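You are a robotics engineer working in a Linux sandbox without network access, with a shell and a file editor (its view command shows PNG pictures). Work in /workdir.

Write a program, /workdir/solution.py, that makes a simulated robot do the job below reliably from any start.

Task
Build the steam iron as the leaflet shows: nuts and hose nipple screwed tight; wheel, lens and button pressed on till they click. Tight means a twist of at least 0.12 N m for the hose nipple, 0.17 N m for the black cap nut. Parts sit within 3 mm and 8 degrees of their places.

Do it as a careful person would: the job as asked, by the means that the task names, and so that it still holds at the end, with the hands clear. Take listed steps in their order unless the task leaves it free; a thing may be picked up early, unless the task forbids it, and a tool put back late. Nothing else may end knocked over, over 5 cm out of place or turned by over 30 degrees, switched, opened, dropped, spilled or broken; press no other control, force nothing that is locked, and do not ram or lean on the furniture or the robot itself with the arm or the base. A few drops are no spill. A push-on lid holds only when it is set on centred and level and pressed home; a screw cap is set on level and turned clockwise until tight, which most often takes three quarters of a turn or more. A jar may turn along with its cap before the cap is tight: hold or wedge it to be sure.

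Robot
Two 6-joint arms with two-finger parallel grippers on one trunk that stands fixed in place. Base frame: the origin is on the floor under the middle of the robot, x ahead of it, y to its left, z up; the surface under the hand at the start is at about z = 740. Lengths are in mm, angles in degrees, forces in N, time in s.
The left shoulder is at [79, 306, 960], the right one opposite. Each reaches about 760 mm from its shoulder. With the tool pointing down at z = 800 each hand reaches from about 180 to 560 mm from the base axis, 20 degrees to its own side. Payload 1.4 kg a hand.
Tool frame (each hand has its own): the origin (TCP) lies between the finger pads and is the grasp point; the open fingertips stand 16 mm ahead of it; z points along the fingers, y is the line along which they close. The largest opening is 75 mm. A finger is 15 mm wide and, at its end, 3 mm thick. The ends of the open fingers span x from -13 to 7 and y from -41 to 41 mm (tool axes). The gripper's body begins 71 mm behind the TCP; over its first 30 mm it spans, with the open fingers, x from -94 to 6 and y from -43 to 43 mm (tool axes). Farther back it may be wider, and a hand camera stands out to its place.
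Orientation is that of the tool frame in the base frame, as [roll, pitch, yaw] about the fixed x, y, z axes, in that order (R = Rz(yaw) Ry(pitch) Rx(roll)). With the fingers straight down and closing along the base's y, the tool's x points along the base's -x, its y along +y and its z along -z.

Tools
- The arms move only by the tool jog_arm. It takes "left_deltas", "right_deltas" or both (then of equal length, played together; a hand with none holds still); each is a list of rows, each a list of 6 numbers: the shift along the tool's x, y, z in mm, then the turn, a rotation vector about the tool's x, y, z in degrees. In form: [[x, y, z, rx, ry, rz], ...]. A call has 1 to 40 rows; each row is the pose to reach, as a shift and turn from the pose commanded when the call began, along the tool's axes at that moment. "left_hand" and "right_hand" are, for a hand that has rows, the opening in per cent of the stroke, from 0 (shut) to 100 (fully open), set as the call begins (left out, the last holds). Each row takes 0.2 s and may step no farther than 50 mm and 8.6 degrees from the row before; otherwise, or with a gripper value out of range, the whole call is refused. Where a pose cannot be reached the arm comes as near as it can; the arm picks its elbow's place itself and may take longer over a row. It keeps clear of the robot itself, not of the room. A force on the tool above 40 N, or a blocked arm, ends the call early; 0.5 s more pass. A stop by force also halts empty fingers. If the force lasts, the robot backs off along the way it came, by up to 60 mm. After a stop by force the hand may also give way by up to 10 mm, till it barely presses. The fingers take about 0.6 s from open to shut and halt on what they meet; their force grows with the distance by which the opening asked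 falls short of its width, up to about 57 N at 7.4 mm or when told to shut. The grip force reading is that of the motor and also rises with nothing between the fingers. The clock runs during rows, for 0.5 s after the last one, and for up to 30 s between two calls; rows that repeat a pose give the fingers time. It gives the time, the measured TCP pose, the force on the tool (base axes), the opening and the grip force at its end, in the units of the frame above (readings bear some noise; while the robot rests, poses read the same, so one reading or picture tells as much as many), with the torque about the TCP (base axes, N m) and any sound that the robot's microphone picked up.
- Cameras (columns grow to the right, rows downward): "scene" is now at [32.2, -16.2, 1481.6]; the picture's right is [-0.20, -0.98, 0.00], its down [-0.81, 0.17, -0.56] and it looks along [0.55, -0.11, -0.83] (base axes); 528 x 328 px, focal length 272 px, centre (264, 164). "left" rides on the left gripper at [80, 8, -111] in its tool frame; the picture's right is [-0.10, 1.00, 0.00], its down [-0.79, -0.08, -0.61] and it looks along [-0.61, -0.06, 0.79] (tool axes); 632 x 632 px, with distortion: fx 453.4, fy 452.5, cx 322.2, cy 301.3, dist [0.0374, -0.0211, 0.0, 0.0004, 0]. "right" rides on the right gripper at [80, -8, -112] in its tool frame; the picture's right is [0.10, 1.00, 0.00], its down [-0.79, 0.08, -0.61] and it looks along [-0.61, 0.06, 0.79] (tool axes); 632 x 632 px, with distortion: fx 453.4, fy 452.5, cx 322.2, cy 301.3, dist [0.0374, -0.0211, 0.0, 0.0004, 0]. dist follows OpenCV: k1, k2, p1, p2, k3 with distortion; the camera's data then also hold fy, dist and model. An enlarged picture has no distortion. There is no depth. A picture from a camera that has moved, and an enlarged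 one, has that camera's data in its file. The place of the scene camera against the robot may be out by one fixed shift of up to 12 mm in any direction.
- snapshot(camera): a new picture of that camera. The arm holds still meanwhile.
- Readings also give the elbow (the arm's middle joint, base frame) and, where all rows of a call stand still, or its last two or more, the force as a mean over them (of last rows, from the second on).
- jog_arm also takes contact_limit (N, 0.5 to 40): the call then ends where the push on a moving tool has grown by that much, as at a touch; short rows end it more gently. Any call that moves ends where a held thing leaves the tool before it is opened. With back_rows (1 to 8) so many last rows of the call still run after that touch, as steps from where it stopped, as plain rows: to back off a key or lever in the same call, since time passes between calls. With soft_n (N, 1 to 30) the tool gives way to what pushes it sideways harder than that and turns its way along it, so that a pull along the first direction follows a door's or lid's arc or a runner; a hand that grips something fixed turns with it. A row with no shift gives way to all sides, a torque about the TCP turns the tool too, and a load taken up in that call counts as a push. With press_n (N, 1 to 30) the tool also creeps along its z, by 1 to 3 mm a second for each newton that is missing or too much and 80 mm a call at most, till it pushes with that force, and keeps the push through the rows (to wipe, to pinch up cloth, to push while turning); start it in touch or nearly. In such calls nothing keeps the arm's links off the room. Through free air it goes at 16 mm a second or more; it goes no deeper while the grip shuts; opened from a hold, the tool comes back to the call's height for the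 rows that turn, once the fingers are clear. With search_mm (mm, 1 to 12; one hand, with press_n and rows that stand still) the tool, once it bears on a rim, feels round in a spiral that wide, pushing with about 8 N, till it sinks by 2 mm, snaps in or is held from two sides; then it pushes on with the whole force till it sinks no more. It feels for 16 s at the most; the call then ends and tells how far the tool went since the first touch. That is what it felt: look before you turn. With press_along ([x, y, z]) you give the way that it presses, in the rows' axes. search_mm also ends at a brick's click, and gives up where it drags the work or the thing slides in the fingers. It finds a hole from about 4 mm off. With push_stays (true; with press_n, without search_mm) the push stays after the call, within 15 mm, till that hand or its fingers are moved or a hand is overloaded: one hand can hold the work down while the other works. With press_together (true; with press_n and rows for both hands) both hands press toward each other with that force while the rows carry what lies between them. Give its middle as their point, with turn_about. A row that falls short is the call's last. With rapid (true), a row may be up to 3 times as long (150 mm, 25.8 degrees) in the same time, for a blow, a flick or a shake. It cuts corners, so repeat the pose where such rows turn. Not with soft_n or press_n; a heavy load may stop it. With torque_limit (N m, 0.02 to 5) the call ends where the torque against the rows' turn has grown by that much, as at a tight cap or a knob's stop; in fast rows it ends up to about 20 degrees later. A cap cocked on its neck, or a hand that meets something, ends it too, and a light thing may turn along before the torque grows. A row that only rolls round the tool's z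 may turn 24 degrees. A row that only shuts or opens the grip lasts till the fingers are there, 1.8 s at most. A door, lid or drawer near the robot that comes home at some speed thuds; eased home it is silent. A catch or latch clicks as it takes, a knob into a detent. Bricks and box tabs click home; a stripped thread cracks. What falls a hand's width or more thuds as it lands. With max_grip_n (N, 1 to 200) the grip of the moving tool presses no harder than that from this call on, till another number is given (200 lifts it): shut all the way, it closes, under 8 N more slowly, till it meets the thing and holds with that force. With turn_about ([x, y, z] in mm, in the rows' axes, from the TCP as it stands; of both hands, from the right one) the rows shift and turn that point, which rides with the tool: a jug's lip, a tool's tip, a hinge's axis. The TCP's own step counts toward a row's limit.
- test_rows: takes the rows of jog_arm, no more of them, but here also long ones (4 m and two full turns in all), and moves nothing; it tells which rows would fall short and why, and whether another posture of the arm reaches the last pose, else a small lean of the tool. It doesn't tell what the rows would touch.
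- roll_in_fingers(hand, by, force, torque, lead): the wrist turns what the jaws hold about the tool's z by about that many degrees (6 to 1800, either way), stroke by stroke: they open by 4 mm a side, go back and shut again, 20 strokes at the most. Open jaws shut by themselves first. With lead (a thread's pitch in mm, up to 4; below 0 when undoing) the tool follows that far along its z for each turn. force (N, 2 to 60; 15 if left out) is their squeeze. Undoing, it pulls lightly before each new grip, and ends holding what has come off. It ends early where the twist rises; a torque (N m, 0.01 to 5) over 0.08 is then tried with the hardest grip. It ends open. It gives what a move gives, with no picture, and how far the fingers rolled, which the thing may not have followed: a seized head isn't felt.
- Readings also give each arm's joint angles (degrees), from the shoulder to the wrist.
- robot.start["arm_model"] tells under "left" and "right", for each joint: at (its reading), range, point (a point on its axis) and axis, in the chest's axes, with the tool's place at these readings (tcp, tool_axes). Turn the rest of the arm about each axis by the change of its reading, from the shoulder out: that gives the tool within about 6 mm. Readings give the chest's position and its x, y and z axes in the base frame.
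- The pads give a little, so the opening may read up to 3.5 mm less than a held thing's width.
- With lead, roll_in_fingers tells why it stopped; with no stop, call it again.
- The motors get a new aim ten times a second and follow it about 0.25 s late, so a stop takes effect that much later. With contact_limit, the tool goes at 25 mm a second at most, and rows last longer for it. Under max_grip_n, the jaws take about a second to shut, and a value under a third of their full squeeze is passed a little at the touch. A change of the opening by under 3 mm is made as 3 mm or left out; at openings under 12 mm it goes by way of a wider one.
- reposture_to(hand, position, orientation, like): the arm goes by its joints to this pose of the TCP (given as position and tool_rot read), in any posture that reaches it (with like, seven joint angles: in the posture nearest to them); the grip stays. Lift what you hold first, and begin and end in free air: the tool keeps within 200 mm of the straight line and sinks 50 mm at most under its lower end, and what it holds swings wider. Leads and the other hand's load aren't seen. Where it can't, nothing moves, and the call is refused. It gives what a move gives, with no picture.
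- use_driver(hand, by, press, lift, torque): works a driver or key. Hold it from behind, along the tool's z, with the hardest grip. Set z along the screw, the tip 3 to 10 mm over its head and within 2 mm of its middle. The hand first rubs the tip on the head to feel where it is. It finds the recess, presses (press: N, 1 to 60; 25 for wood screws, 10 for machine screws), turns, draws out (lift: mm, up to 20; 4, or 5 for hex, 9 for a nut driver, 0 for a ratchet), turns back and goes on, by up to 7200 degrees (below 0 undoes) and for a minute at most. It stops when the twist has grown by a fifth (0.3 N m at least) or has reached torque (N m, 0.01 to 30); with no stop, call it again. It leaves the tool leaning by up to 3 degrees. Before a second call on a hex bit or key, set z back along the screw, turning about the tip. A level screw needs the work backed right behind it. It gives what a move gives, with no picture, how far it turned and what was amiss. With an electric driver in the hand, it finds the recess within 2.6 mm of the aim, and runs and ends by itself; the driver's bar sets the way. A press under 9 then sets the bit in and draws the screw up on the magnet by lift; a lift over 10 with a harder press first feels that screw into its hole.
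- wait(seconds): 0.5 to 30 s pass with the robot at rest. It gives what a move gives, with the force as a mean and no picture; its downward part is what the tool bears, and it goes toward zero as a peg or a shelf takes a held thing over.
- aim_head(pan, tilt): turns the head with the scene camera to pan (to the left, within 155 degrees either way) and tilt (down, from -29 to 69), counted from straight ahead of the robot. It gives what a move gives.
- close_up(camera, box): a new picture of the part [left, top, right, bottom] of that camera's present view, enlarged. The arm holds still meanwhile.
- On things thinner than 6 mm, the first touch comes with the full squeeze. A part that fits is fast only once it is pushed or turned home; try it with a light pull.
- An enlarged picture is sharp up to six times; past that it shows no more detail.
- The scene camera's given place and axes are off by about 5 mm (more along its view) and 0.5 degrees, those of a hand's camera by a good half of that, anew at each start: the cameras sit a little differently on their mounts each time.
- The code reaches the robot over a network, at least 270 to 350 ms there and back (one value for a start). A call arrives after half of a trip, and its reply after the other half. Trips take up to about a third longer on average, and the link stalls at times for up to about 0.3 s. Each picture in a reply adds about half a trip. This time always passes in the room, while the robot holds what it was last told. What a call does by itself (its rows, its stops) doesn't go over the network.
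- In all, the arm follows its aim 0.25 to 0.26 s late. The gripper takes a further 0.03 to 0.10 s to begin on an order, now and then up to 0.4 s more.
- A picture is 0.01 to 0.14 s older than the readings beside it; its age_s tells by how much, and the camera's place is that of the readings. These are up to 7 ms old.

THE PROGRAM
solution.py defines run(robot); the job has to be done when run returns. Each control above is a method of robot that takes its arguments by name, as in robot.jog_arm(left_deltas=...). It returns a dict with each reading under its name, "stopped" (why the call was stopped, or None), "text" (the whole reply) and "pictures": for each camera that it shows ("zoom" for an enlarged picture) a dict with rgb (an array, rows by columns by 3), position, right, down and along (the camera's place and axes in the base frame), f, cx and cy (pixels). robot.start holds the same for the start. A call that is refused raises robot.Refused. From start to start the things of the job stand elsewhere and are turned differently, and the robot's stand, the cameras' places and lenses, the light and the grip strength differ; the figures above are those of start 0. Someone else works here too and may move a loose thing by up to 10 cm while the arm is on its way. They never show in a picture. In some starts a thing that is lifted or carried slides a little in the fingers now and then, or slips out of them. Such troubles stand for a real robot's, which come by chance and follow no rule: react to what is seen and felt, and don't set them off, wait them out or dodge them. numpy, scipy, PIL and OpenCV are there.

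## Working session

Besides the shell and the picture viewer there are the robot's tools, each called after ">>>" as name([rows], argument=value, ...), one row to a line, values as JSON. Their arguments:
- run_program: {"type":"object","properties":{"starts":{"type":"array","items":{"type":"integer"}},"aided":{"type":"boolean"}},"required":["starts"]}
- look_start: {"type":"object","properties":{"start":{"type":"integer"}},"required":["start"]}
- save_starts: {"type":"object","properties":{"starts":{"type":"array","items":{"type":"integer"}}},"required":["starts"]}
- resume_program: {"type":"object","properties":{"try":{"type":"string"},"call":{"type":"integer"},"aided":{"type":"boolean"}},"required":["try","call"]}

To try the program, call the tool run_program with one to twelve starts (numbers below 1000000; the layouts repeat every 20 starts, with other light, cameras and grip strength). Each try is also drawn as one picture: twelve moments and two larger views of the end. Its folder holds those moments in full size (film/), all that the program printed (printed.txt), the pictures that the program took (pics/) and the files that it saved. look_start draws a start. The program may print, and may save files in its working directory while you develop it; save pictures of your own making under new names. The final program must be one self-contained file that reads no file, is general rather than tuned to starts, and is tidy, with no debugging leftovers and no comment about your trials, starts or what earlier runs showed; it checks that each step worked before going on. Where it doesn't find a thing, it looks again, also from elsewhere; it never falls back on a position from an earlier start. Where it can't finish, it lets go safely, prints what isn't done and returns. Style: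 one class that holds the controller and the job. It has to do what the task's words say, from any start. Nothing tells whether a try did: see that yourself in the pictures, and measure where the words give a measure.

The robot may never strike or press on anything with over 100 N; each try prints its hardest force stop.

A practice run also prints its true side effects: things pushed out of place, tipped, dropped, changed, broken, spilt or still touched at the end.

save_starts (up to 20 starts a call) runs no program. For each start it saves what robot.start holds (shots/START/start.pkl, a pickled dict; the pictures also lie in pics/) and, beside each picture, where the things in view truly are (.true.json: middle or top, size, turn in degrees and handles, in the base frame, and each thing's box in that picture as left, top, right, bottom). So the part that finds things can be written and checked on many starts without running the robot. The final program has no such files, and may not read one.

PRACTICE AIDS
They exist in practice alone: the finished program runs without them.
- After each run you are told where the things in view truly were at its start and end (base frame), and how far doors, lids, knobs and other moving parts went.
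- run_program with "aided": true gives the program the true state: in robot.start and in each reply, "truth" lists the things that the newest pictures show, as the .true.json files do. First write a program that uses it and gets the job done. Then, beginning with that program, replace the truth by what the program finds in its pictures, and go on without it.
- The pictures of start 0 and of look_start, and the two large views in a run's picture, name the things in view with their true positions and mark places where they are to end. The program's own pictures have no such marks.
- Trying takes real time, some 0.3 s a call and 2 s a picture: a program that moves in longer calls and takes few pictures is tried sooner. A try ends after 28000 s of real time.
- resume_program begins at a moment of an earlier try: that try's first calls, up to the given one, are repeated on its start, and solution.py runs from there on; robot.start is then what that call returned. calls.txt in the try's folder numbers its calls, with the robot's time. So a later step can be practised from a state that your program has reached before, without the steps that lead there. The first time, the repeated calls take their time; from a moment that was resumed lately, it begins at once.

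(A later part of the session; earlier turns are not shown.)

View /tmp/a.png

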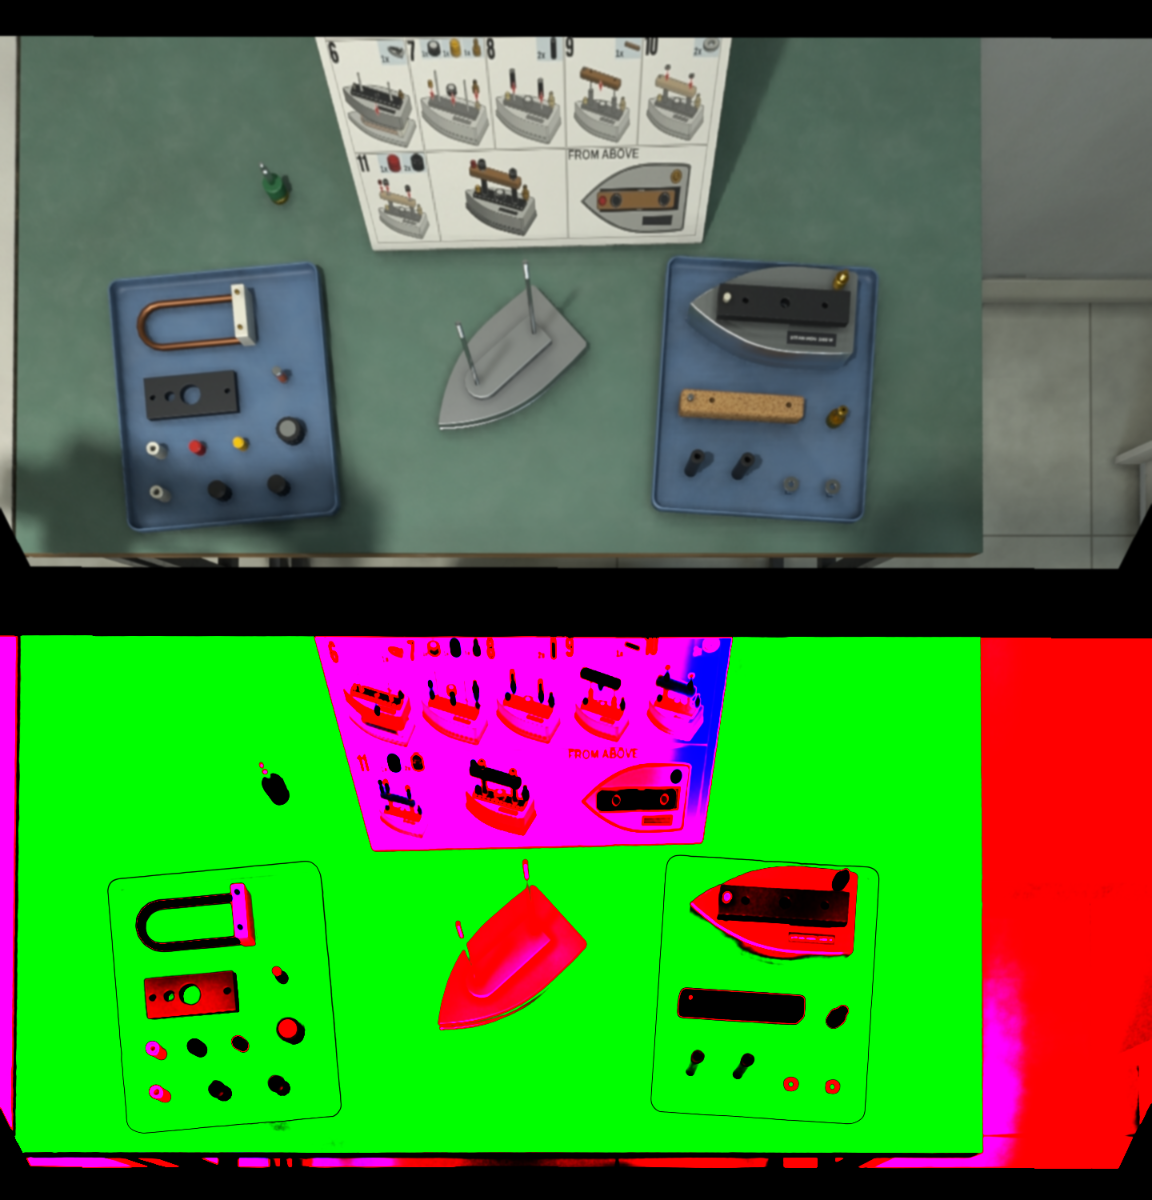

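```bash
cd /workdir && grep -n "SETBACK\|way \|stop \|station\|search\|upright\|examine" runs/021_start115/log.txt | cut -c1-220 | head -50; awk '$2 ~ /^c2(6[0-9]|7[0-9]|8[0-9]|9[0-9])$/' runs/021_start115/log.txt | cut -c1-250
```

```text
20:  14.5 c16 station cost 36.51 31.08
21:  14.5 c16 station [353.23 -24.54] -64.79 -> [306.67  59.82] -90.09 edge 191.59 87.74
42:  81.1 c37 way element 0 2.67 left 0 0
59: 125.5 c54 SETBACK 0 the seat of the element cannot be reached with this hold
77: 136.5 c67 station cost 29.03 29.03
78: 136.5 c67 station [302.95  54.05] -90.04 -> [302.95  54.05] -90.04 edge 191.66 22.77
79: 136.5 c67 way element 0 2.61 right 0 0
107: 195.3 c94 way plate 1 3.48 left 22 0
137: 252.0 c123 way fuse 2 1.73 left 0 19
171: 302.0 c154 way thermostat 3 2.08 left 9 2
209: 366.0 c192 way spacer 5 0.81 left 1 2
235: 415.8 c218 way spacer 4 0.87 left 1 2
267: 467.8 c249 way cover 6 2.19 right 23 0
284: 509.7 c263 SETBACK 6 the left arm was stopped: out of reach
306: 550.1 c283 SETBACK 6 the left arm was stopped: out of reach
321: 579.1 c299 SETBACK 6 the right arm was stopped: stopped in row 7 (right hand): the held thing left the tool; the commanded pose is now the measured one
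334: 592.6 c322 search cover 6 [(-0.16, [288.0, 51.0, 781.0]), (-0.31, [304.0, 95.0, 761.0]), (-0.4, [250.0, 248.0, 755.0]), (-0.13, [316.0, -274.0, 796.0]), (-0.38, [338.0, 202.0, 806.0]), (-0.17, [294.0, -31.0, 761.0])
336: 622.8 c325 search cover 6 [(-0.0, [236.0, -548.0, 792.0]), (0.01, [229.0, -540.0, 792.0]), (-0.1, [267.0, -437.0, 796.0]), (-0.08, [329.0, -644.0, 792.0]), (-0.07, [295.0, -557.0, 792.0]), (-0.05, [226.0, -490.0, 79
338: 651.9 c328 search cover 6 [(-0.04, [588.0, 476.0, 761.0]), (0.05, [499.0, 344.0, 795.0]), (-0.13, [435.0, 466.0, 762.0]), (-0.11, [606.0, 471.0, 761.0]), (-0.13, [541.0, 374.0, 792.0]), (-0.12, [309.0, 40.0, 753.0])
341: 682.7 c332 search cover 6 [(0.15, [718.0, 428.0, 751.0]), (-0.23, [765.0, 435.0, 751.0]), (-0.14, [722.0, 451.0, 761.0]), (-0.11, [642.0, 444.0, 792.0]), (0.08, [667.0, 405.0, 792.0]), (-0.19, [705.0, 372.0, 761.0])
343: 710.0 c336 examine cover 6 ['0.31:0F', '0.28:14', '0.28:4', '0.27:5', '0.27:2', '0.26:6', '0.25:14', '0.25:13', '0.25:8'] [[  0.    -0.     1.  ]
348: 752.0 c340 search cover 6 [(0.2, [437.0, 77.0, 762.0]), (0.13, [454.0, -26.0, 792.0]), (0.07, [387.0, 78.0, 765.0]), (0.07, [401.0, -53.0, 826.0]), (-0.03, [472.0, 59.0, 764.0]), (-0.02, [483.0, -75.0, 786.0]), (-0.
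350: 787.1 c344 examine cover 6 ['0.30:10', '0.29:43', '0.27:23', '0.26:36', '0.25:57', '0.25:39', '0.25:36', '0.23:39', '0.23:22'] [[  0.16   0.1    0.98]
354: 821.3 c348 examine cover 6 ['0.29:16', '0.29:11', '0.27:46', '0.25:107', '0.24:87', '0.22:25', '0.19:92', '0.18:0F', '0.16:154'] [[  0.04  -0.28   0.96]
357: 821.3 c348 SETBACK 6 no cover was found
370: 869.6 c371 search cover 6 [(-0.16, [287.0, 49.0, 781.0]), (-0.31, [321.0, 98.0, 792.0]), (-0.4, [196.0, 257.0, 796.0]), (-0.13, [316.0, -274.0, 796.0]), (-0.38, [339.0, 202.0, 806.0]), (-0.09, [318.0, -323.0, 796.0]
372: 905.9 c374 search cover 6 [(-0.01, [263.0, -561.0, 792.0]), (-0.1, [267.0, -437.0, 796.0]), (0.01, [232.0, -541.0, 792.0]), (-0.09, [331.0, -644.0, 792.0]), (-0.07, [297.0, -556.0, 792.0]), (-0.05, [225.0, -491.0, 7
374: 942.4 c377 search cover 6 [(-0.04, [585.0, 475.0, 761.0]), (0.05, [505.0, 316.0, 761.0]), (-0.11, [434.0, 465.0, 762.0]), (-0.14, [602.0, 471.0, 761.0]), (-0.14, [574.0, 382.0, 761.0]), (-0.13, [309.0, 40.0, 753.0])
377: 982.6 c381 search cover 6 [(0.15, [719.0, 432.0, 751.0]), (-0.23, [763.0, 443.0, 751.0]), (-0.16, [724.0, 457.0, 761.0]), (-0.11, [643.0, 448.0, 792.0]), (0.07, [666.0, 411.0, 792.0]), (-0.52, [347.0, 535.0, 792.0])
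379:1017.8 c385 examine cover 6 ['0.30:0F', '0.28:7', '0.26:19', '0.25:9', '0.25:10', '0.25:9', '0.24:13', '0.24:8', '0.24:7'] [[  0.     0.     1.  ]
384:1059.9 c389 search cover 6 [(0.18, [439.0, 85.0, 762.0]), (0.14, [472.0, 0.0, 761.0]), (0.07, [387.0, 87.0, 765.0]), (0.08, [405.0, -49.0, 826.0]), (-0.04, [472.0, 64.0, 767.0]), (-0.03, [486.0, -79.0, 795.0]), (-0.1
386:1095.0 c393 examine cover 6 ['0.29:11', '0.28:61', '0.27:42', '0.23:85', '0.23:21', '0.23:34', '0.22:40', '0.22:174', '0.21:23'] [[  0.2   -0.     0.98]
390:1129.1 c397 examine cover 6 ['0.28:21', '0.22:106', '0.22:0F', '0.20:99', '0.19:87', '0.18:22', '0.17:10', '0.17:0F', '0.17:15'] [[ -0.07  -0.36   0.93]
394:1166.4 c401 examine cover 6 ['0.32:104', '0.27:95', '0.26:0F', '0.26:0F', '0.26:106', '0.25:26', '0.25:98', '0.25:31', '0.24:26'] [[  0.08  -0.96  -0.25]
397:1166.4 c401 SETBACK 6 no cover was found
410:1217.3 c424 search cover 6 [(-0.16, [287.0, 49.0, 781.0]), (-0.31, [304.0, 95.0, 761.0]), (-0.4, [249.0, 248.0, 755.0]), (-0.13, [316.0, -274.0, 796.0]), (-0.38, [339.0, 202.0, 806.0]), (-0.09, [318.0, -324.0, 796.0]
412:1253.9 c427 search cover 6 [(-0.01, [253.0, -554.0, 792.0]), (-0.1, [267.0, -437.0, 796.0]), (0.01, [234.0, -541.0, 792.0]), (-0.09, [333.0, -644.0, 792.0]), (-0.07, [302.0, -556.0, 792.0]), (-0.05, [226.0, -491.0, 7
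414:1290.3 c430 search cover 6 [(-0.04, [579.0, 479.0, 761.0]), (0.04, [504.0, 313.0, 761.0]), (-0.1, [436.0, 465.0, 762.0]), (-0.12, [602.0, 469.0, 761.0]), (-0.14, [539.0, 372.0, 792.0]), (-0.13, [309.0, 40.0, 753.0]),
417:1330.7 c434 search cover 6 [(0.16, [720.0, 435.0, 751.0]), (-0.27, [743.0, 466.0, 761.0]), (-0.16, [720.0, 416.0, 761.0]), (-0.11, [644.0, 449.0, 792.0]), (0.08, [667.0, 413.0, 792.0]), (-0.27, [698.0, 495.0, 761.0])
419:1365.3 c438 examine cover 6 ['0.33:15', '0.31:0F', '0.30:15', '0.30:12', '0.30:6', '0.29:5', '0.29:1', '0.29:3', '0.29:2'] [[  0.15   0.23   0.96]
424:1407.3 c442 search cover 6 [(0.2, [439.0, 90.0, 751.0]), (0.14, [435.0, -26.0, 762.0]), (0.06, [387.0, 78.0, 765.0]), (0.06, [402.0, -31.0, 826.0]), (-0.04, [473.0, 62.0, 768.0]), (-0.01, [479.0, -84.0, 786.0]), (-0.
426:1442.3 c446 examine cover 6 ['0.30:40', '0.27:42', '0.27:72', '0.27:11', '0.26:48', '0.25:9', '0.24:25', '0.23:10', '0.23:31'] [[  0.6    0.26   0.76]
430:1478.8 c450 examine cover 6 ['0.23:98', '0.22:20', '0.19:39', '0.18:28', '0.18:53', '0.17:154', '0.17:107', '0.16:43', '0.16:168'] [[  0.99   0.04  -0.14]
433:1478.8 c450 SETBACK 6 no cover was found
446:1526.8 c473 search cover 6 [(-0.16, [287.0, 49.0, 781.0]), (-0.31, [304.0, 95.0, 761.0]), (-0.4, [253.0, 240.0, 770.0]), (-0.13, [316.0, -274.0, 796.0]), (-0.38, [340.0, 203.0, 806.0]), (-0.17, [294.0, -31.0, 761.0])
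448:1563.1 c476 search cover 6 [(-0.0, [247.0, -551.0, 792.0]), (-0.1, [265.0, -436.0, 796.0]), (0.01, [232.0, -540.0, 792.0]), (-0.08, [331.0, -644.0, 792.0]), (-0.07, [308.0, -544.0, 740.0]), (-0.05, [226.0, -491.0, 79
450:1599.5 c479 search cover 6 [(-0.05, [586.0, 475.0, 761.0]), (0.04, [506.0, 317.0, 761.0]), (-0.11, [434.0, 465.0, 762.0]), (-0.11, [603.0, 471.0, 761.0]), (-0.14, [545.0, 365.0, 776.0]), (-0.12, [309.0, 40.0, 753.0])
453:1639.8 c483 search cover 6 [(0.12, [716.0, 433.0, 751.0]), (-0.24, [764.0, 444.0, 751.0]), (-0.13, [704.0, 466.0, 765.0]), (-0.2, [699.0, 387.0, 761.0]), (-0.12, [637.0, 452.0, 792.0]), (0.08, [664.0, 414.0, 792.0]),
455:1674.1 c487 examine cover 6 ['0.28:7', '0.27:9', '0.26:6', '0.26:4', '0.25:6', '0.23:7', '0.23:75', '0.23:2', '0.23:12'] [[  0.04   0.12   0.99]
459:1708.0 c491 examine cover 6 ['0.30:7', '0.29:10', '0.28:7', '0.24:94', '0.24:94', '0.24:72', '0.23:96', '0.23:22', '0.23:85'] [[  0.13  -0.01   0.99]
 500.9 c260    drive right 2 left deg [0.0, -0.04, -0.26, 0.08, 0.0, 0.0] mm [-0.05  1.18  1.46] F [-2.9, -3.5, -7.0] w 37.80 q [65, 25, 79, 66, -6, -28]
 503.7 c261    drive right 9 left deg [0.01, -0.35, 0.93, -0.49, -0.07, -0.05] mm [-1.7  -0.04 -1.47] F [-7.6, -9.5, -7.3] w 37.80 q [54, 38, 58, 74, -7, -39]
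 503.7 c261 witness [[   0.51   -0.6    -0.62]
 508.7 c262    text jog_arm left hand out of reach, approached as far as the arm can: row 21 (row 21: the arm would meet the robot's body; short by 5.0 mm and 2.0 degrees)
 509.7 c263    drive left 24 left deg [-1.79, -0.87, 1.62, -0.59, 1.31, 0.61] mm [-3.65 -6.72 -4.76] F [-0.6, -0.5, -0.3] w 75.10 q [10, -60, 136, 72, 43, 44]
 509.7 c263 SETBACK 6 the left arm was stopped: out of reach
 510.9 c264    drive left 1 left deg [0.0, 0.0, -0.01, 0.0, -0.09, -0.15] mm [0.35 0.47 0.11] F [0.7, 3.8, -0.4] w 75.10 q [10, -60, 136, 72, 43, 44]
 517.1 c266    drive left 21 left deg [0.13, 0.02, 0.01, -0.1, 0.03, 0.17] mm [ 0.4  -0.3  -0.08] F [-0.6, -7.6, -3.1] w 75.10 q [72, 17, 93, 74, 3, 2]
 524.3 c267    drive right 31 left deg [-0.12, 0.18, -0.37, 0.23, -0.11, -0.36] mm [ 0.71 -0.27  0.68] F [0.7, -0.1, 0.0] w 37.50 q [-73, 16, 93, 72, 0, -6]
 525.5 c277 survey iron [(0.46, [303.0, 54.0], -90), (0.46, [303.0, 54.0], -90), (0.2, [301.0, 12.0], 84), (0.27, [304.0, 54.0], 90), (0.18, [305.0, 87.0], -91)]
 525.5 c277 survey handle [(0.81, [349.0, -279.0]), (0.7, [348.0, -260.0]), (0.26, [350.0, -331.0])]
 525.5 c277 survey wheel [(0.78, [309.0, 269.0]), (0.19, [240.0, 280.0])]
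 525.5 c277 survey post [(0.83, [269.0, -277.0]), (0.82, [268.0, -218.0]), (0.24, [228.0, 345.0]), (0.23, [233.0, 273.0])]
 525.5 c277 survey nut [(0.78, [240.0, 283.0]), (0.7, [234.0, 359.0]), (0.07, [200.0, 277.0]), (0.05, [203.0, 298.0])]
 525.5 c277 survey nipple [(0.54, [348.0, -391.0]), (0.1, [353.0, -397.0]), (0.08, [293.0, 329.0])]
 525.5 c277 survey lens [(0.76, [294.0, 333.0])]
 525.5 c277 survey button [(0.79, [290.0, 388.0]), (0.33, [289.0, 388.0])]
 525.5 c277 survey washer [(0.84, [260.0, -394.0]), (0.84, [259.0, -343.0]), (0.14, [348.0, 2.0]), (0.04, [315.0, 170.0])]
 539.3 c278    drive right 34 left deg [0.1, -0.18, 0.6, -0.19, 0.29, 0.37] mm [ 0.37 -2.6  -1.6 ] F [5.9, 9.0, 0.5] w 37.50 q [65, 25, 79, 65, -6, -28]
 539.3 c279   look 48 0.7s [0.77 0.71] right hand moved [-0.11 -0.5   0.19  0.22 -0.34 -0.04] sole0:0.74/65 cove0:0.71/589 plat0:0.87/23
 539.3 c279      load moved [ 0.6   0.17 -2.33  0.87 -0.63  0.07]
 541.3 c280    drive right 1 left deg [0.0, 0.01, -0.24, 0.28, -0.0, -0.0] mm [-0.78 -0.44  1.  ] F [-2.2, -3.0, -6.2] w 37.50 q [65, 25, 79, 65, -6, -28]
 544.1 c281    drive right 9 left deg [0.08, 0.24, 0.28, -0.15, 0.04, 0.05] mm [-1.37  0.89 -2.93] F [-9.3, -9.8, -7.6] w 37.50 q [54, 39, 55, 77, -7, -38]
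 544.1 c281 witness [[   0.51   -0.6    -0.62]
 549.1 c282    text jog_arm left hand out of reach, approached as far as the arm can: row 21 (row 21: the arm would meet the robot's body; short by 6.0 mm and 2.0 degrees)
 550.1 c283    drive left 24 left deg [-2.14, -0.94, 1.51, -0.98, 0.99, -0.34] mm [-2.99 -6.67 -3.95] F [-0.5, -0.4, -1.4] w 75.10 q [12, -60, 136, 73, 44, 46]
 550.1 c283 SETBACK 6 the left arm was stopped: out of reach
 551.3 c284    drive left 1 left deg [0.0, -0.12, 0.0, 0.0, 0.0, -0.11] mm [-0.62 -0.25  0.02] F [1.4, 0.0, 0.3] w 75.10 q [12, -59, 136, 73, 44, 46]
 557.5 c286    drive left 21 left deg [-0.21, 0.04, -0.0, -0.03, -0.16, -0.17] mm [ 1.7  -1.   -0.08] F [-0.7, -6.5, -2.0] w 75.10 q [73, 17, 93, 74, 3, 2]
 564.6 c287    drive right 31 left deg [-0.14, -0.04, -0.56, 0.4, -0.04, -0.43] mm [ 0.46 -0.59  2.86] F [-0.2, -0.3, -0.3] w 37.50 q [-73, 16, 94, 71, 0, -6]
 565.9 c297 survey iron [(0.46, [303.0, 54.0], -90), (0.46, [303.0, 54.0], -90), (0.2, [300.0, 13.0], 84), (0.27, [304.0, 54.0], 90), (0.17, [304.0, 86.0], -91)]
 565.9 c297 survey handle [(0.8, [349.0, -279.0]), (0.69, [348.0, -261.0]), (0.27, [350.0, -331.0])]
 565.9 c297 survey wheel [(0.8, [309.0, 269.0]), (0.19, [240.0, 280.0])]
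 565.9 c297 survey post [(0.8, [270.0, -277.0]), (0.79, [268.0, -218.0]), (0.23, [225.0, 347.0]), (0.23, [233.0, 272.0])]
 565.9 c297 survey nut [(0.79, [240.0, 283.0]), (0.71, [234.0, 359.0]), (0.08, [203.0, 282.0]), (0.04, [203.0, 297.0])]
 565.9 c297 survey nipple [(0.53, [348.0, -391.0]), (0.14, [289.0, 326.0]), (0.09, [353.0, -396.0])]
 565.9 c297 survey lens [(0.8, [294.0, 333.0])]
 565.9 c297 survey button [(0.79, [290.0, 388.0]), (0.33, [289.0, 388.0])]
 565.9 c297 survey washer [(0.84, [260.0, -394.0]), (0.84, [259.0, -343.0]), (0.14, [347.0, 1.0]), (0.04, [315.0, 170.0])]
 578.1 c298    text jog_arm heard: thud, thud, thud | stopped in row 7 (right hand): the held thing left the tool; the commanded pose is now the measured one
 579.1 c299    drive right 35 left deg [92.92, 34.34, -20.92, -22.51, -4.87, -20.63] mm [ 248.31  540.85 -156.34] F [0.6, -0.2, -2.4] w 0.00 q [-59, 20, 80, 80, 0, -8]
 579.1 c299 SETBACK 6 the right arm was stopped: stopped in row 7 (right hand): the held thing left the tool; the commanded pose is now the measured one
```

```bash
cd /workdir && cat src/a_geom.py | sed -n 60,166p; grep -n "SETBACK\|way \|stop \|station\|search\|upright\|examine\|shift" runs/021_start106/log.txt | cut -c1-200 | head -90
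```

```text
def yaw_of(T):
    return np.arctan2(T[1, 0], T[0, 0])


def lean_of(T):
    return np.arccos(np.clip(T[2, 2], -1, 1))


def wrap(angle):
    return (angle + np.pi) % (2 * np.pi) - np.pi


def unit(v):
    return v / np.maximum(np.linalg.norm(v, axis=-1, keepdims=True), 1e-12)


def tool_pose(p, yaw, tilt=0.0):
    """Fingers down with the camera looking along yaw; tilt swings the fingertips that way."""
    return pose(p, turn(2, yaw) @ turn(1, np.pi - tilt))


def arm_base(hand):
    return np.array([60.0, 300.0 * SIDE[hand], 960.1])


def bearing(hand, p):
    d = np.asarray(p)[:2] - arm_base(hand)[:2]
    return np.arctan2(d[1], d[0])


def forward(hand, q):
    links = np.array([UPPER_ARM, FOREARM, WRIST])
    pitch = np.array([q[1], q[1] + q[2] - FOREARM_BEND, q[1] + q[2] + q[3]])
    swing = turn(2, q[0])
    R = swing @ turn(1, pitch[2]) @ turn(0, q[4]) @ turn(2, q[5])
    return pose(arm_base(hand) + swing @ [20 + links @ np.sin(pitch), 0, links @ np.cos(pitch)] + R @ HAND, R)


def joints(hand, T):
    """Joint angles for tool poses; the arm is taken as stretched where a pose lies too far."""
    R = T[..., :3, :3]
    x, y, z = np.moveaxis(T[..., :3, 3] - R @ HAND - arm_base(hand), -1, 0)
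    swing = np.arctan2(y, x)
    c, s = np.cos(swing)[..., None], np.sin(swing)[..., None]
    ahead, aside = c * R[..., 0, :] + s * R[..., 1, :], c * R[..., 1, :] - s * R[..., 0, :]
    pitch = np.arctan2(ahead[..., 2], R[..., 2, 2]) % (2 * np.pi)
    r, z = np.hypot(x, y) - 20 - WRIST * np.sin(pitch), z - WRIST * np.cos(pitch)
    bend = np.arccos(np.clip((r * r + z * z - UPPER_ARM ** 2 - FOREARM ** 2) / (2 * UPPER_ARM * FOREARM), -1, 1))
    shoulder = np.arctan2(r, z) - np.arctan2(FOREARM * np.sin(bend), UPPER_ARM + FOREARM * np.cos(bend))
    elbow = bend + FOREARM_BEND
    return np.stack([swing, shoulder, elbow, pitch - shoulder - elbow,
                     -np.arcsin(np.clip(aside[..., 2], -1, 1)), np.arctan2(aside[..., 0], aside[..., 1])], -1)


def strain(q):
    """Grows from 0 as joints come near their limits, and is infinite beyond them."""
    room = np.minimum(q - JOINT_LOW, JOINT_HIGH - q) / np.radians([10, 10, 22, 10, 10, 14])
    return np.where(room < 0, np.inf, 3 * np.clip(1 - room, 0, 1) ** 2).sum(-1)


def lifted(T, height):
    return pose((0, 0, height)) @ T


def swung(hand, T, height):
    """T raised by the shoulder joint alone."""
    shoulder = level(arm_base(hand), joints(hand, T)[0]) @ pose((20, 0, 0))
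    local = inverse(shoulder) @ T
    return shoulder @ pose(R=turn(1, -height / local[0, 3])) @ local


def gap(A, B):
    """The shift and the turn from pose A to pose B, along the base's axes."""
    return np.r_[B[:3, 3] - A[:3, 3], Rotation.from_matrix(B[:3, :3] @ A[:3, :3].T).as_rotvec()]


def nudged(T, change):
    return pose(T[:3, 3] + change[:3], Rotation.from_rotvec(change[3:]).as_matrix() @ T[:3, :3])


def span(change):
    """The length of a shift or, if that takes longer, of a turn."""
    return max(np.linalg.norm(change[:3]), 330 * np.linalg.norm(change[3:]))


def line(A, B):
    change = gap(A, B)
    return [nudged(A, share * change) for share in np.linspace(0, 1, int(span(change) / 8) + 2)]


def slopes(function, x):
    """How the pose that function gives shifts and turns with each of its arguments."""
    T = function(x)
    return np.array([gap(T, function(x + step)) for step in 1e-4 * np.eye(len(x))]).T / 1e-4


def paced(hand, path, speed, last):
    """Picks a joint goal for each row from a dense path: speed mm apart at most, slowing to last at the end."""
    tools = [forward(hand, q) for q in path]
    lengths = np.cumsum([0] + [span(gap(A, B)) + 1e-6 for A, B in zip(tools, tools[1:])])
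    marks, step = [lengths[-1]], last
    while marks[-1] > 1.2 * step:
        marks.append(marks[-1] - step)
        step = min(1.7 * step, speed, 6 + 0.45 * marks[-1])
    return list(np.array([np.interp(marks[::-1], lengths, angles) for angles in np.transpose(path)]).T)
20:  13.2 c16 station cost 337.58 58.77
21:  13.2 c16 station [ 561.32 -120.35] -139.02 -> [409.49 -60.33] -90.34 edge 354.28 75.04
22:  13.2 c16 shift 5.12 right 702 30
35:  63.2 c28 SETBACK 0 the fingers did not get down to the soleplate
53:  73.9 c41 station cost 384.23 80.51
54:  73.9 c41 station [ 573.03 -112.93] -138.53 -> [409.37 -80.33] -90.35 edge 354.28 25.70
55:  73.9 c41 shift 6.60 right 751 30
77: 139.5 c64 shift 4.12 right 654 30
98: 186.5 c85 stop inf 
99: 186.5 c85 stop 15.36 left 6 [570. 450.]
154: 307.9 c138 stop 13.08 left 17 [600. 420.]
168: 334.7 c151 way element 0 9.79 right 24 0
169: 334.7 c151 stop 12.83 right 14 [ 600. -120.]
205: 406.4 c187 way plate 1 6.22 left 46 0
253: 502.1 c233 way fuse 2 8.93 left 3 5
359: 680.8 c346 way thermostat 3 3.08 left 5 23
397: 744.8 c382 way spacer 4 2.26 left 3 2
529: 951.4 c526 way spacer 5 4.74 left 5 21
578:1040.3 c574 way cover 6 inf left 0 0
579:1040.3 c574 stop inf 
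580:1040.3 c574 SETBACK 6 the cover cannot be brought to its seat
593:1056.9 c587 way cover 6 inf left 0 0
594:1056.9 c587 stop inf 
595:1056.9 c587 SETBACK 6 the cover cannot be brought to its seat
607:1083.0 c601 examine cover 6 ['0.84:0F', '0.81:0', '0.81:0', '0.81:0', '0.81:0', '0.81:0', '0.81:0', '0.80:0', '0.80:0'] [[   0.     -0.      1.  ]
611:1083.0 c604 way cover 6 inf left 0 0
612:1083.0 c604 stop inf 
613:1083.0 c604 SETBACK 6 the cover cannot be brought to its seat
626:1108.4 c617 way cover 6 inf left 0 0
627:1108.4 c617 stop 17.86 right 99 [ 540. -150.]
633:1126.7 c622 SETBACK 6 the cover is not seen where it was
647:1150.9 c639 examine cover 6 ['0.84:0F', '0.80:1', '0.80:1', '0.80:1', '0.80:0', '0.80:1', '0.80:0', '0.79:0', '0.64:2'] [[   0.     -0.      1.  ]
651:1150.9 c642 way cover 6 inf left 0 0
652:1150.9 c642 stop 32.22 right 105 [540. -30.]
670:1207.6 c660 way cover 6 5.68 left 46 0
725:1311.4 c716 way wheel 7 2.79 left 4 3
887:1623.4 c890 SETBACK 7 the wheel did not go on
943:1708.7 c941 SETBACK 7 something keeps the wheel from its seat
960:1746.6 c959 way wheel 7 1.41 right 2 5
995:1811.0 c994 way lens 8 3.82 left 5 19
1040:1910.8 c1041 way nipple 9 3.03 right 1 9
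1162:2165.6 c1153 way post 10 1.47 right 4 2
1200:2228.0 c1190 way post 11 0.45 right 2 2
1234:2286.3 c1223 way handle 12 inf left 0 0
1235:2286.3 c1223 stop 3.88 right 21 [ 510. -420.]
1247:2320.0 c1235 way handle 12 0.44 right 23 0
1278:2370.8 c1265 way washer 14 2.17 right 2 3
1305:2417.0 c1293 way washer 13 1.62 right 2 3
1332:2464.0 c1321 way nut 15 3.19 left 4 3
1367:2552.9 c1357 SETBACK 15 there is no room to turn the nut
1811:3331.1 c1712 way nut 16 3.22 right 5 2
1979:3705.5 c1866 way button 17 3.31 left 3 3
2005:3760.6 c1893 SETBACK 17 the button cannot be reached on the iron
2009:3774.3 c1906 SETBACK 17 the button cannot be reached on the iron
2011:3788.8 c1916 SETBACK 17 the button cannot be reached on the iron
```

```bash
cd /workdir && sed -n 40,58p src/a_geom.py; grep -n "truth\|SETBACK\|hover\|entered\|seated\|check\|stroke" runs/021_start106/log.txt | sed -E 's/(truth [^]]*\] -?[0-9]+).*/\1/' | cut -c1-170 | sed -n 1,200p
```

```text
def level(p, yaw):
    return pose(p, turn(2, yaw))


def inverse(T):
    return pose(-T[:3, :3].T @ T[:3, 3], T[:3, :3].T)


def apply(T, points):
    return np.asarray(points, float) @ T[:3, :3].T + T[:3, 3]


def twist_pose(twist):
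    return pose(twist[:3], Rotation.from_rotvec(twist[3:]).as_matrix())


def pose_twist(T):
35:  63.2 c28 SETBACK 0 the fingers did not get down to the soleplate
187: 385.7 c170 hover element 1.04 [[0.4, 4.9, 17.9], [0.4, 4.4, 17.7]] [0. 0.]
193: 393.7 c176 hover element 0.74 [[-0.7, 2.8, 16.1], [-0.7, 3.2, 15.0]] [0. 0.]
198: 399.3 c181 entered element 6.34 [[-0.3, 1.2, 2.7], [-0.3, 1.0, 2.0]] False
199: 399.3 c181 seated element 2.66 False
203: 406.4 c187 check element 0 0.99 [0.03 1.29] False
204: 406.4 c187    truth [427.0, -78.0, 811.0] -90
228: 449.8 c207 hover plate 0.76 [[0.2, 0.1, 119.9], [0.2, 0.1, 119.9]] [0. 0.]
233: 455.4 c212 entered plate 13.89 [[0.4, 0.8, 104.7], [0.4, 0.5, 104.6]] False
235: 463.2 c213 seated plate 32.54 False
239: 468.0 c219 check plate 1 5.75 [-0.57 -2.2 ] False
240: 468.0 c219    truth [427.0, -77.0, 811.0] -90
251: 502.1 c233 check plate 1 0.55 [-0.72  0.79] False
252: 502.1 c233    truth [427.0, -77.0, 811.0] -90
278: 562.5 c257 hover fuse 1.87 [[0.6, 1.2, 14.5]] [0. 0.]
286: 574.1 c265 hover fuse 0.76 [[2.1, 2.2, 15.2]] [0. 0.]
291: 580.1 c270 entered fuse 0.30 [[-0.1, 1.7, 7.7]] False
301: 595.1 c280 hover fuse 0.80 [[2.5, 0.3, 13.0]] [ 0.06 -1.01]
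306: 601.0 c285 hover fuse 0.31 [[1.8, -0.1, 12.9]] [ 0.06 -1.01]
311: 606.4 c290 entered fuse 1.48 [[-0.1, -1.8, 6.5]] False
321: 623.1 c301 hover fuse 1.37 [[1.8, 2.0, 11.9]] [-0.  0.]
328: 634.2 c309 hover fuse 0.73 [[1.9, 1.7, 14.5]] [-0.  0.]
333: 641.0 c315 entered fuse 0.33 [[-0.1, 2.2, 7.7]] False
343: 657.6 c326 hover fuse 1.89 [[3.9, 1.2, 14.3]] [ 0.12 -0.93]
347: 662.6 c331 hover fuse 0.38 [[1.9, -0.1, 13.5]] [ 0.12 -0.93]
352: 669.1 c337 entered fuse 2.68 [[0.0, -2.0, 5.3]] False
353: 675.9 c339 seated fuse 1.12 False
357: 680.8 c346 check fuse 2 0.81 [-0.26 -2.34] False
358: 680.8 c346    truth [427.0, -78.0, 811.0] -90
377: 724.1 c363 hover thermostat 4.19 [[-1.0, 4.4, 14.7]] [0. 0.]
381: 728.2 c367 hover thermostat 0.88 [[2.5, 1.0, 13.6]] [0. 0.]
385: 732.0 c371 hover thermostat 0.39 [[1.9, 1.0, 13.6]] [0. 0.]
390: 737.6 c376 entered thermostat 7.13 [[0.1, 1.5, 0.9]] False
391: 737.6 c376 seated thermostat 0.87 False
395: 744.8 c382 check thermostat 3 0.91 [-0.58  1.26] False
396: 744.8 c382    truth [427.0, -78.0, 811.0] -90
411: 773.8 c396 hover spacer 1.09 [[0.0, 1.7, 116.7]] [0. 0.]
419: 785.7 c404 hover spacer 0.89 [[-0.2, 0.4, 116.6]] [0. 0.]
423: 790.3 c408 hover spacer 0.52 [[0.1, 1.2, 116.8]] [0. 0.]
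428: 796.4 c413 entered spacer 1.64 [[-1.0, 1.6, 109.0]] False
434: 803.9 c419 hover spacer 2.26 [[2.7, -1.6, 114.6]] [ 0.58 -0.96]
440: 812.6 c425 hover spacer 0.27 [[0.9, -0.1, 116.6]] [ 0.58 -0.96]
445: 818.9 c430 entered spacer -0.33 [[1.2, -0.7, 110.9]] False
458: 841.6 c444 hover spacer 0.99 [[0.1, 0.4, 117.3]] [-0.  0.]
466: 854.7 c453 hover spacer 0.42 [[0.6, 1.2, 116.8]] [-0.  0.]
471: 861.9 c459 entered spacer -0.10 [[-0.1, 0.4, 110.7]] False
477: 870.6 c466 hover spacer 2.64 [[2.3, -1.9, 115.7]] [ 0.14 -0.67]
481: 876.1 c471 hover spacer 0.42 [[0.4, 0.3, 116.0]] [ 0.14 -0.67]
486: 883.3 c477 entered spacer -0.12 [[-0.1, 0.1, 110.7]] False
492: 892.0 c484 hover spacer 2.43 [[2.5, -1.5, 115.5]] [ 0.05 -0.22]
496: 897.5 c489 hover spacer 0.57 [[0.8, 0.5, 116.2]] [ 0.05 -0.22]
501: 904.7 c495 entered spacer -1.00 [[1.8, -0.1, 111.6]] False
508: 915.6 c503 hover spacer 1.43 [[0.5, 0.0, 116.0]] [-0.01 -0.19]
516: 929.2 c512 hover spacer 0.68 [[-0.4, 1.6, 115.6]] [-0.01 -0.19]
521: 936.4 c518 entered spacer 13.34 [[-1.2, -0.1, 97.3]] False
523: 946.1 c519 seated spacer 0.67 False
527: 951.4 c526 check spacer 4 0.34 [ 0.49 -0.5 ] False
528: 951.4 c526    truth [427.0, -78.0, 811.0] -90
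545: 990.5 c542 hover spacer 1.30 [[1.7, 0.4, 114.3]] [0. 0.]
553:1003.2 c550 hover spacer 2.60 [[2.5, 2.5, 117.6]] [0. 0.]
561:1015.4 c558 hover spacer 1.00 [[1.3, 1.3, 116.9]] [0. 0.]
565:1020.1 c562 hover spacer 0.40 [[0.5, 0.6, 116.5]] [0. 0.]
570:1026.5 c567 entered spacer 12.19 [[1.0, 1.6, 98.4]] False
572:1035.3 c568 seated spacer 10.13 False
576:1040.3 c574 check spacer 5 0.02 [-0.27  0.1 ] False
577:1040.3 c574    truth [427.0, -78.0, 811.0] -90
580:1040.3 c574 SETBACK 6 the cover cannot be brought to its seat
595:1056.9 c587 SETBACK 6 the cover cannot be brought to its seat
613:1083.0 c604 SETBACK 6 the cover cannot be brought to its seat
633:1126.7 c622 SETBACK 6 the cover is not seen where it was
696:1267.3 c687 hover cover 1.07 [[0.9, 0.2, 102.6], [0.9, 0.6, 104.1]] [0. 0.]
697:1267.3 c687    truth [427.0, -78.0, 811.0] -90
705:1281.2 c696 hover cover 1.01 [[1.9, 2.0, 101.1], [1.9, 1.9, 102.9]] [0. 0.]
706:1281.2 c696    truth [427.0, -78.0, 811.0] -90
711:1289.1 c702 hover cover 0.24 [[1.2, 0.9, 99.2], [1.2, 0.9, 100.6]] [0. 0.]
712:1289.1 c702    truth [427.0, -78.0, 811.0] -90
717:1296.7 c708 entered cover 9.40 [[0.9, 0.7, 84.3], [0.9, 0.8, 84.7]] False
719:1306.3 c709 seated cover 7.46 False
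723:1311.4 c716 check cover 6 0.48 [-0.05 -0.23] False
724:1311.4 c716    truth [427.0, -78.0, 811.0] -90
741:1355.4 c732 hover wheel 3.17 [[-1.4, 2.3, 15.4]] [0. 0.]
749:1368.5 c740 hover wheel 1.21 [[-0.2, 0.2, 10.9]] [0. 0.]
753:1374.1 c744 hover wheel 0.39 [[0.8, 1.0, 12.4]] [0. 0.]
758:1381.2 c749 entered wheel -1.54 [[1.3, 1.3, 8.7]] False
766:1393.6 c757 hover wheel 0.75 [[-0.2, 0.3, 13.2]] [-0.76 -0.76]
771:1400.6 c762 entered wheel -1.70 [[1.0, 1.5, 8.9]] False
781:1418.5 c773 hover wheel 2.07 [[2.3, 1.5, 9.6]] [0. 0.]
786:1427.5 c779 hover wheel 0.39 [[1.6, 1.6, 13.5]] [0. 0.]
791:1435.7 c785 entered wheel -0.83 [[1.2, 1.0, 8.0]] False
802:1467.5 c794 entered wheel -0.32 [[4.3, 4.4, 7.5]] False
808:1483.8 c801 hover wheel 1.55 [[1.4, 0.7, 13.3]] [-1.25 -1.36]
814:1494.7 c808 hover wheel 0.27 [[-0.3, -0.2, 13.1]] [-1.25 -1.36]
819:1503.4 c814 entered wheel -5.26 [[-0.1, 0.8, 12.5]] False
828:1516.0 c822 entered wheel 2.92 [[13.0, 12.8, 4.3]] False
838:1542.9 c833 hover wheel 2.02 [[4.0, 1.3, 16.5]] [-0.4 -0.5]
846:1557.8 c842 hover wheel 1.48 [[0.3, 0.0, 13.2]] [-0.4 -0.5]
850:1564.9 c847 hover wheel 0.44 [[2.1, 1.5, 15.0]] [-0.4 -0.5]
855:1573.3 c853 entered wheel -6.46 [[2.0, 1.6, 13.7]] False
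862:1585.0 c861 hover wheel 0.96 [[-0.8, 1.6, 11.2]] [-0.41 -0.53]
866:1591.8 c866 hover wheel 0.29 [[0.3, 1.7, 12.6]] [-0.41 -0.53]
871:1599.9 c872 entered wheel -4.99 [[0.6, 1.2, 12.2]] False
876:1607.0 c878 hover wheel 1.82 [[1.7, -0.9, 13.6]] [-0.42 -0.49]
881:1615.5 c884 hover wheel 0.26 [[0.5, 0.1, 13.1]] [-0.42 -0.49]
886:1623.4 c890 entered wheel -5.67 [[2.1, -2.7, 12.9]] False
887:1623.4 c890 SETBACK 7 the wheel did not go on
906:1664.5 c911 hover wheel 2.64 [[3.1, -0.8, 10.7]] [0. 0.]
910:1669.3 c915 hover wheel 0.80 [[1.2, 0.2, 12.8]] [0. 0.]
915:1675.4 c920 entered wheel -0.34 [[0.7, 0.8, 7.5]] False
920:1685.0 c927 entered wheel -3.68 [[21.4, 25.7, 10.9]] False
930:1693.5 c933 hover wheel 30.32 [[-17.3, -22.9, 10.9]] [-0.42 -0.49]
942:1708.7 c941 hover wheel 24.57 [[-13.4, -20.9, 1.8]] [-0.42 -0.49]
943:1708.7 c941 SETBACK 7 something keeps the wheel from its seat
976:1784.5 c975 hover wheel 0.97 [[-1.1, 1.7, 15.4]] [0. 0.]
982:1793.0 c981 hover wheel 0.50 [[-1.2, 1.7, 14.0]] [0. 0.]
987:1799.2 c986 entered wheel 3.38 [[0.8, 0.9, 3.8]] False
989:1806.2 c988 seated wheel 2.06 True
993:1811.0 c994 check wheel 7 1.10 [-0.35  0.97] True
994:1811.0 c994    truth [461.0, -103.0, 811.0] -99
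1008:1844.5 c1007 hover lens 1.60 [[0.3, 3.5, 14.1]] [0. 0.]
1015:1856.2 c1014 hover lens 0.41 [[0.8, 2.0, 13.4]] [0. 0.]
1020:1863.5 c1019 entered lens 4.53 [[0.3, 0.7, 1.5]] False
1021:1871.1 c1021 seated lens 1.29 False
1025:1876.2 c1027 check lens 8 1.55 [1.24 1.4 ] False
1026:1876.2 c1027    truth [461.0, -103.0, 811.0] -99
1038:1910.8 c1041 check lens 8 1.03 [0.68 0.85] True
1039:1910.8 c1041    truth [461.0, -103.0, 811.0] -99
1053:1942.1 c1054 hover nipple 1.68 [[0.8, 1.5, 15.8]] [0. 0.]
1058:1949.1 c1059 hover nipple 0.51 [[-0.4, 1.5, 14.5]] [0. 0.]
1063:1955.7 c1064 entered nipple 5.04 [[-0.2, 0.4, 4.2]] False
1064:1962.4 c1066 seated nipple 4.03 False
1076:1991.1 c1079 stroke nipple 127.50 h 5.40 [0.09 0.09 0.1 ] lag 0.51 w 19.80 35.40
1077:1991.1 c1079    truth [461.0, -103.0, 811.0] -99
1084:2008.9 c1086 stroke nipple 127.50 h 4.46 [0.08 0.1  0.08] lag 0.56 w 19.80 35.30
1085:2008.9 c1086    truth [461.0, -103.0, 811.0] -99
1096:2034.5 c1097 stroke nipple 127.50 h 4.99 [0.09 0.06 0.07] lag 0.51 w 19.80 35.80
1097:2034.5 c1097    truth [461.0, -103.0, 811.0] -99
1103:2050.3 c1103 stroke nipple 127.50 h 4.26 [0.07 0.06 0.1 ] lag 0.55 w 19.40 34.70
1104:2050.3 c1103    truth [461.0, -103.0, 811.0] -99
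1111:2068.1 c1110 stroke nipple 127.50 h 3.95 [0.08 0.06 0.07] lag 0.53 w 19.40 34.90
1112:2068.1 c1110    truth [461.0, -103.0, 811.0] -99
1119:2084.7 c1116 stroke nipple 127.50 h 3.73 [0.07 0.09 0.1 ] lag 0.39 w 19.40 34.80
1120:2084.7 c1116    truth [461.0, -103.0, 811.0] -99
1126:2100.4 c1122 stroke nipple 127.50 h 2.76 [0.09 0.09 0.08] lag 0.44 w 19.40 35.00
1127:2100.4 c1122    truth [461.0, -103.0, 811.0] -99
1134:2118.4 c1129 stroke nipple 127.50 h 2.28 [0.1  0.13 0.08] lag 0.54 w 19.40 34.70
1135:2118.4 c1129    truth [461.0, -103.0, 811.0] -99
1142:2135.9 c1136 stroke nipple 127.50 h 1.83 [0.09 0.11 0.24] lag 1.57 w 19.40 34.60
1143:2135.9 c1136    truth [461.0, -103.0, 811.0] -99
1149:2150.7 c1142 stroke nipple 127.50 h 0.67 [0.31] lag 1.64 w 19.80 37.10
1150:2150.7 c1142    truth [461.0, -103.0, 811.0] -99
1155:2160.6 c1147 stroke nipple 127.50 h 0.62 [0.36] lag 2.16 w 19.80 52.60
1156:2160.6 c1147    truth [461.0, -103.0, 811.0] -99
1160:2165.6 c1153 check nipple 9 1.39 [ 1.46 -1.3 ] False
1161:2165.6 c1153    truth [461.0, -103.0, 811.0] -99
1175:2191.8 c1166 hover post 1.99 [[-2.8, 0.7, 88.1]] [0. 0.]
1181:2200.2 c1172 hover post 0.85 [[-0.9, -0.0, 88.3]] [0. 0.]
1187:2208.7 c1178 hover post 0.47 [[-0.9, 0.5, 88.9]] [0. 0.]
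1192:2215.2 c1183 entered post 10.64 [[-0.3, 0.3, 71.2]] False
1194:2222.9 c1184 seated post 0.11 False
1198:2228.0 c1190 check post 10 0.16 [ 0.61 -0.14] False
1199:2228.0 c1190    truth [461.0, -103.0, 811.0] -99
1214:2255.0 c1204 hover post 0.89 [[-1.6, 0.9, 88.7]] [0. 0.]
1221:2266.5 c1211 hover post 0.48 [[-0.9, 0.8, 88.6]] [0. 0.]
1226:2273.4 c1216 entered post 10.57 [[-0.6, 0.4, 71.2]] False
1228:2281.7 c1217 seated post -0.35 False
1232:2286.3 c1223 check post 11 0.30 [ 0.49 -0.53] False
1233:2286.3 c1223    truth [461.0, -103.0, 811.0] -99
1261:2347.2 c1249 hover handle 0.82 [[-0.0, 1.3, 44.3], [-0.0, 1.5, 43.5]] [0. 0.]
1265:2352.7 c1253 hover handle 0.60 [[-0.3, 1.4, 44.9], [-0.3, 1.5, 43.5]] [0. 0.]
1270:2359.8 c1258 entered handle 13.08 [[0.1, -0.1, 22.9], [0.0, -0.7, 23.7]] False
1272:2366.4 c1259 seated handle 0.20 False
1276:2370.8 c1265 check handle 12 0.25 [-0.23  0.65] False
1277:2370.8 c1265    truth [461.0, -103.0, 811.0] -99
1292:2401.2 c1281 hover washer 0.49 [[-0.8, 0.9, 20.1]] [0. 0.]
1297:2407.9 c1286 entered washer 11.91 [[-1.3, 0.7, 2.9]] False
1299:2412.8 c1287 seated washer 3.33 False
1303:2417.0 c1293 check washer 14 0.74 [0.33 0.67] False
1304:2417.0 c1293    truth [461.0, -103.0, 811.0] -99
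1319:2447.3 c1309 hover washer 0.72 [[-0.3, 1.4, 21.7]] [0. 0.]
1324:2454.2 c1314 entered washer 11.76 [[0.0, 0.5, 3.0]] False
1326:2459.8 c1315 seated washer 3.00 False
1330:2464.0 c1321 check washer 13 0.53 [ 0.73 -0.37] False
1331:2464.0 c1321    truth [461.0, -103.0, 811.0] -99
1350:2508.6 c1339 hover nut 0.32 [[0.7, 0.8, 18.9]] [0. 0.]
1355:2515.9 c1344 entered nut 6.32 [[1.6, 0.7, 5.7]] False
1356:2523.0 c1346 seated nut 5.16 False
1367:2552.9 c1357 SETBACK 15 there is no room to turn the nut
1386:2607.2 c1384 stroke nut 37.50 h 7.58 [0.14] lag 0.87 w 21.70 35.10
1387:2607.2 c1384    truth [462.0, -103.0, 811.0] -99
1391:2616.1 c1388 stroke nut 37.50 h 7.45 [0.07] lag 0.89 w 21.70 35.00
1392:2616.1 c1388    truth [462.0, -103.0, 811.0] -99
1396:2624.8 c1392 stroke nut 37.50 h 7.35 [0.11] lag 0.98 w 22.00 35.00
1397:2624.8 c1392    truth [462.0, -103.0, 811.0] -99
1402:2635.8 c1397 stroke nut 37.50 h 7.35 [0.06] lag 0.82 w 21.70 34.90
1403:2635.8 c1397    truth [461.0, -103.0, 811.0] -99
1407:2644.5 c1401 stroke nut 37.50 h 7.14 [0.07] lag 0.85 w 21.70 35.20
1408:2644.5 c1401    truth [461.0, -103.0, 811.0] -99
1413:2655.5 c1406 stroke nut 37.50 h 7.08 [0.07] lag 0.75 w 21.70 34.90
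1414:2655.5 c1406    truth [461.0, -103.0, 811.0] -99
1419:2666.2 c1411 stroke nut 37.50 h 6.90 [0.11] lag 0.80 w 21.70 34.80
```

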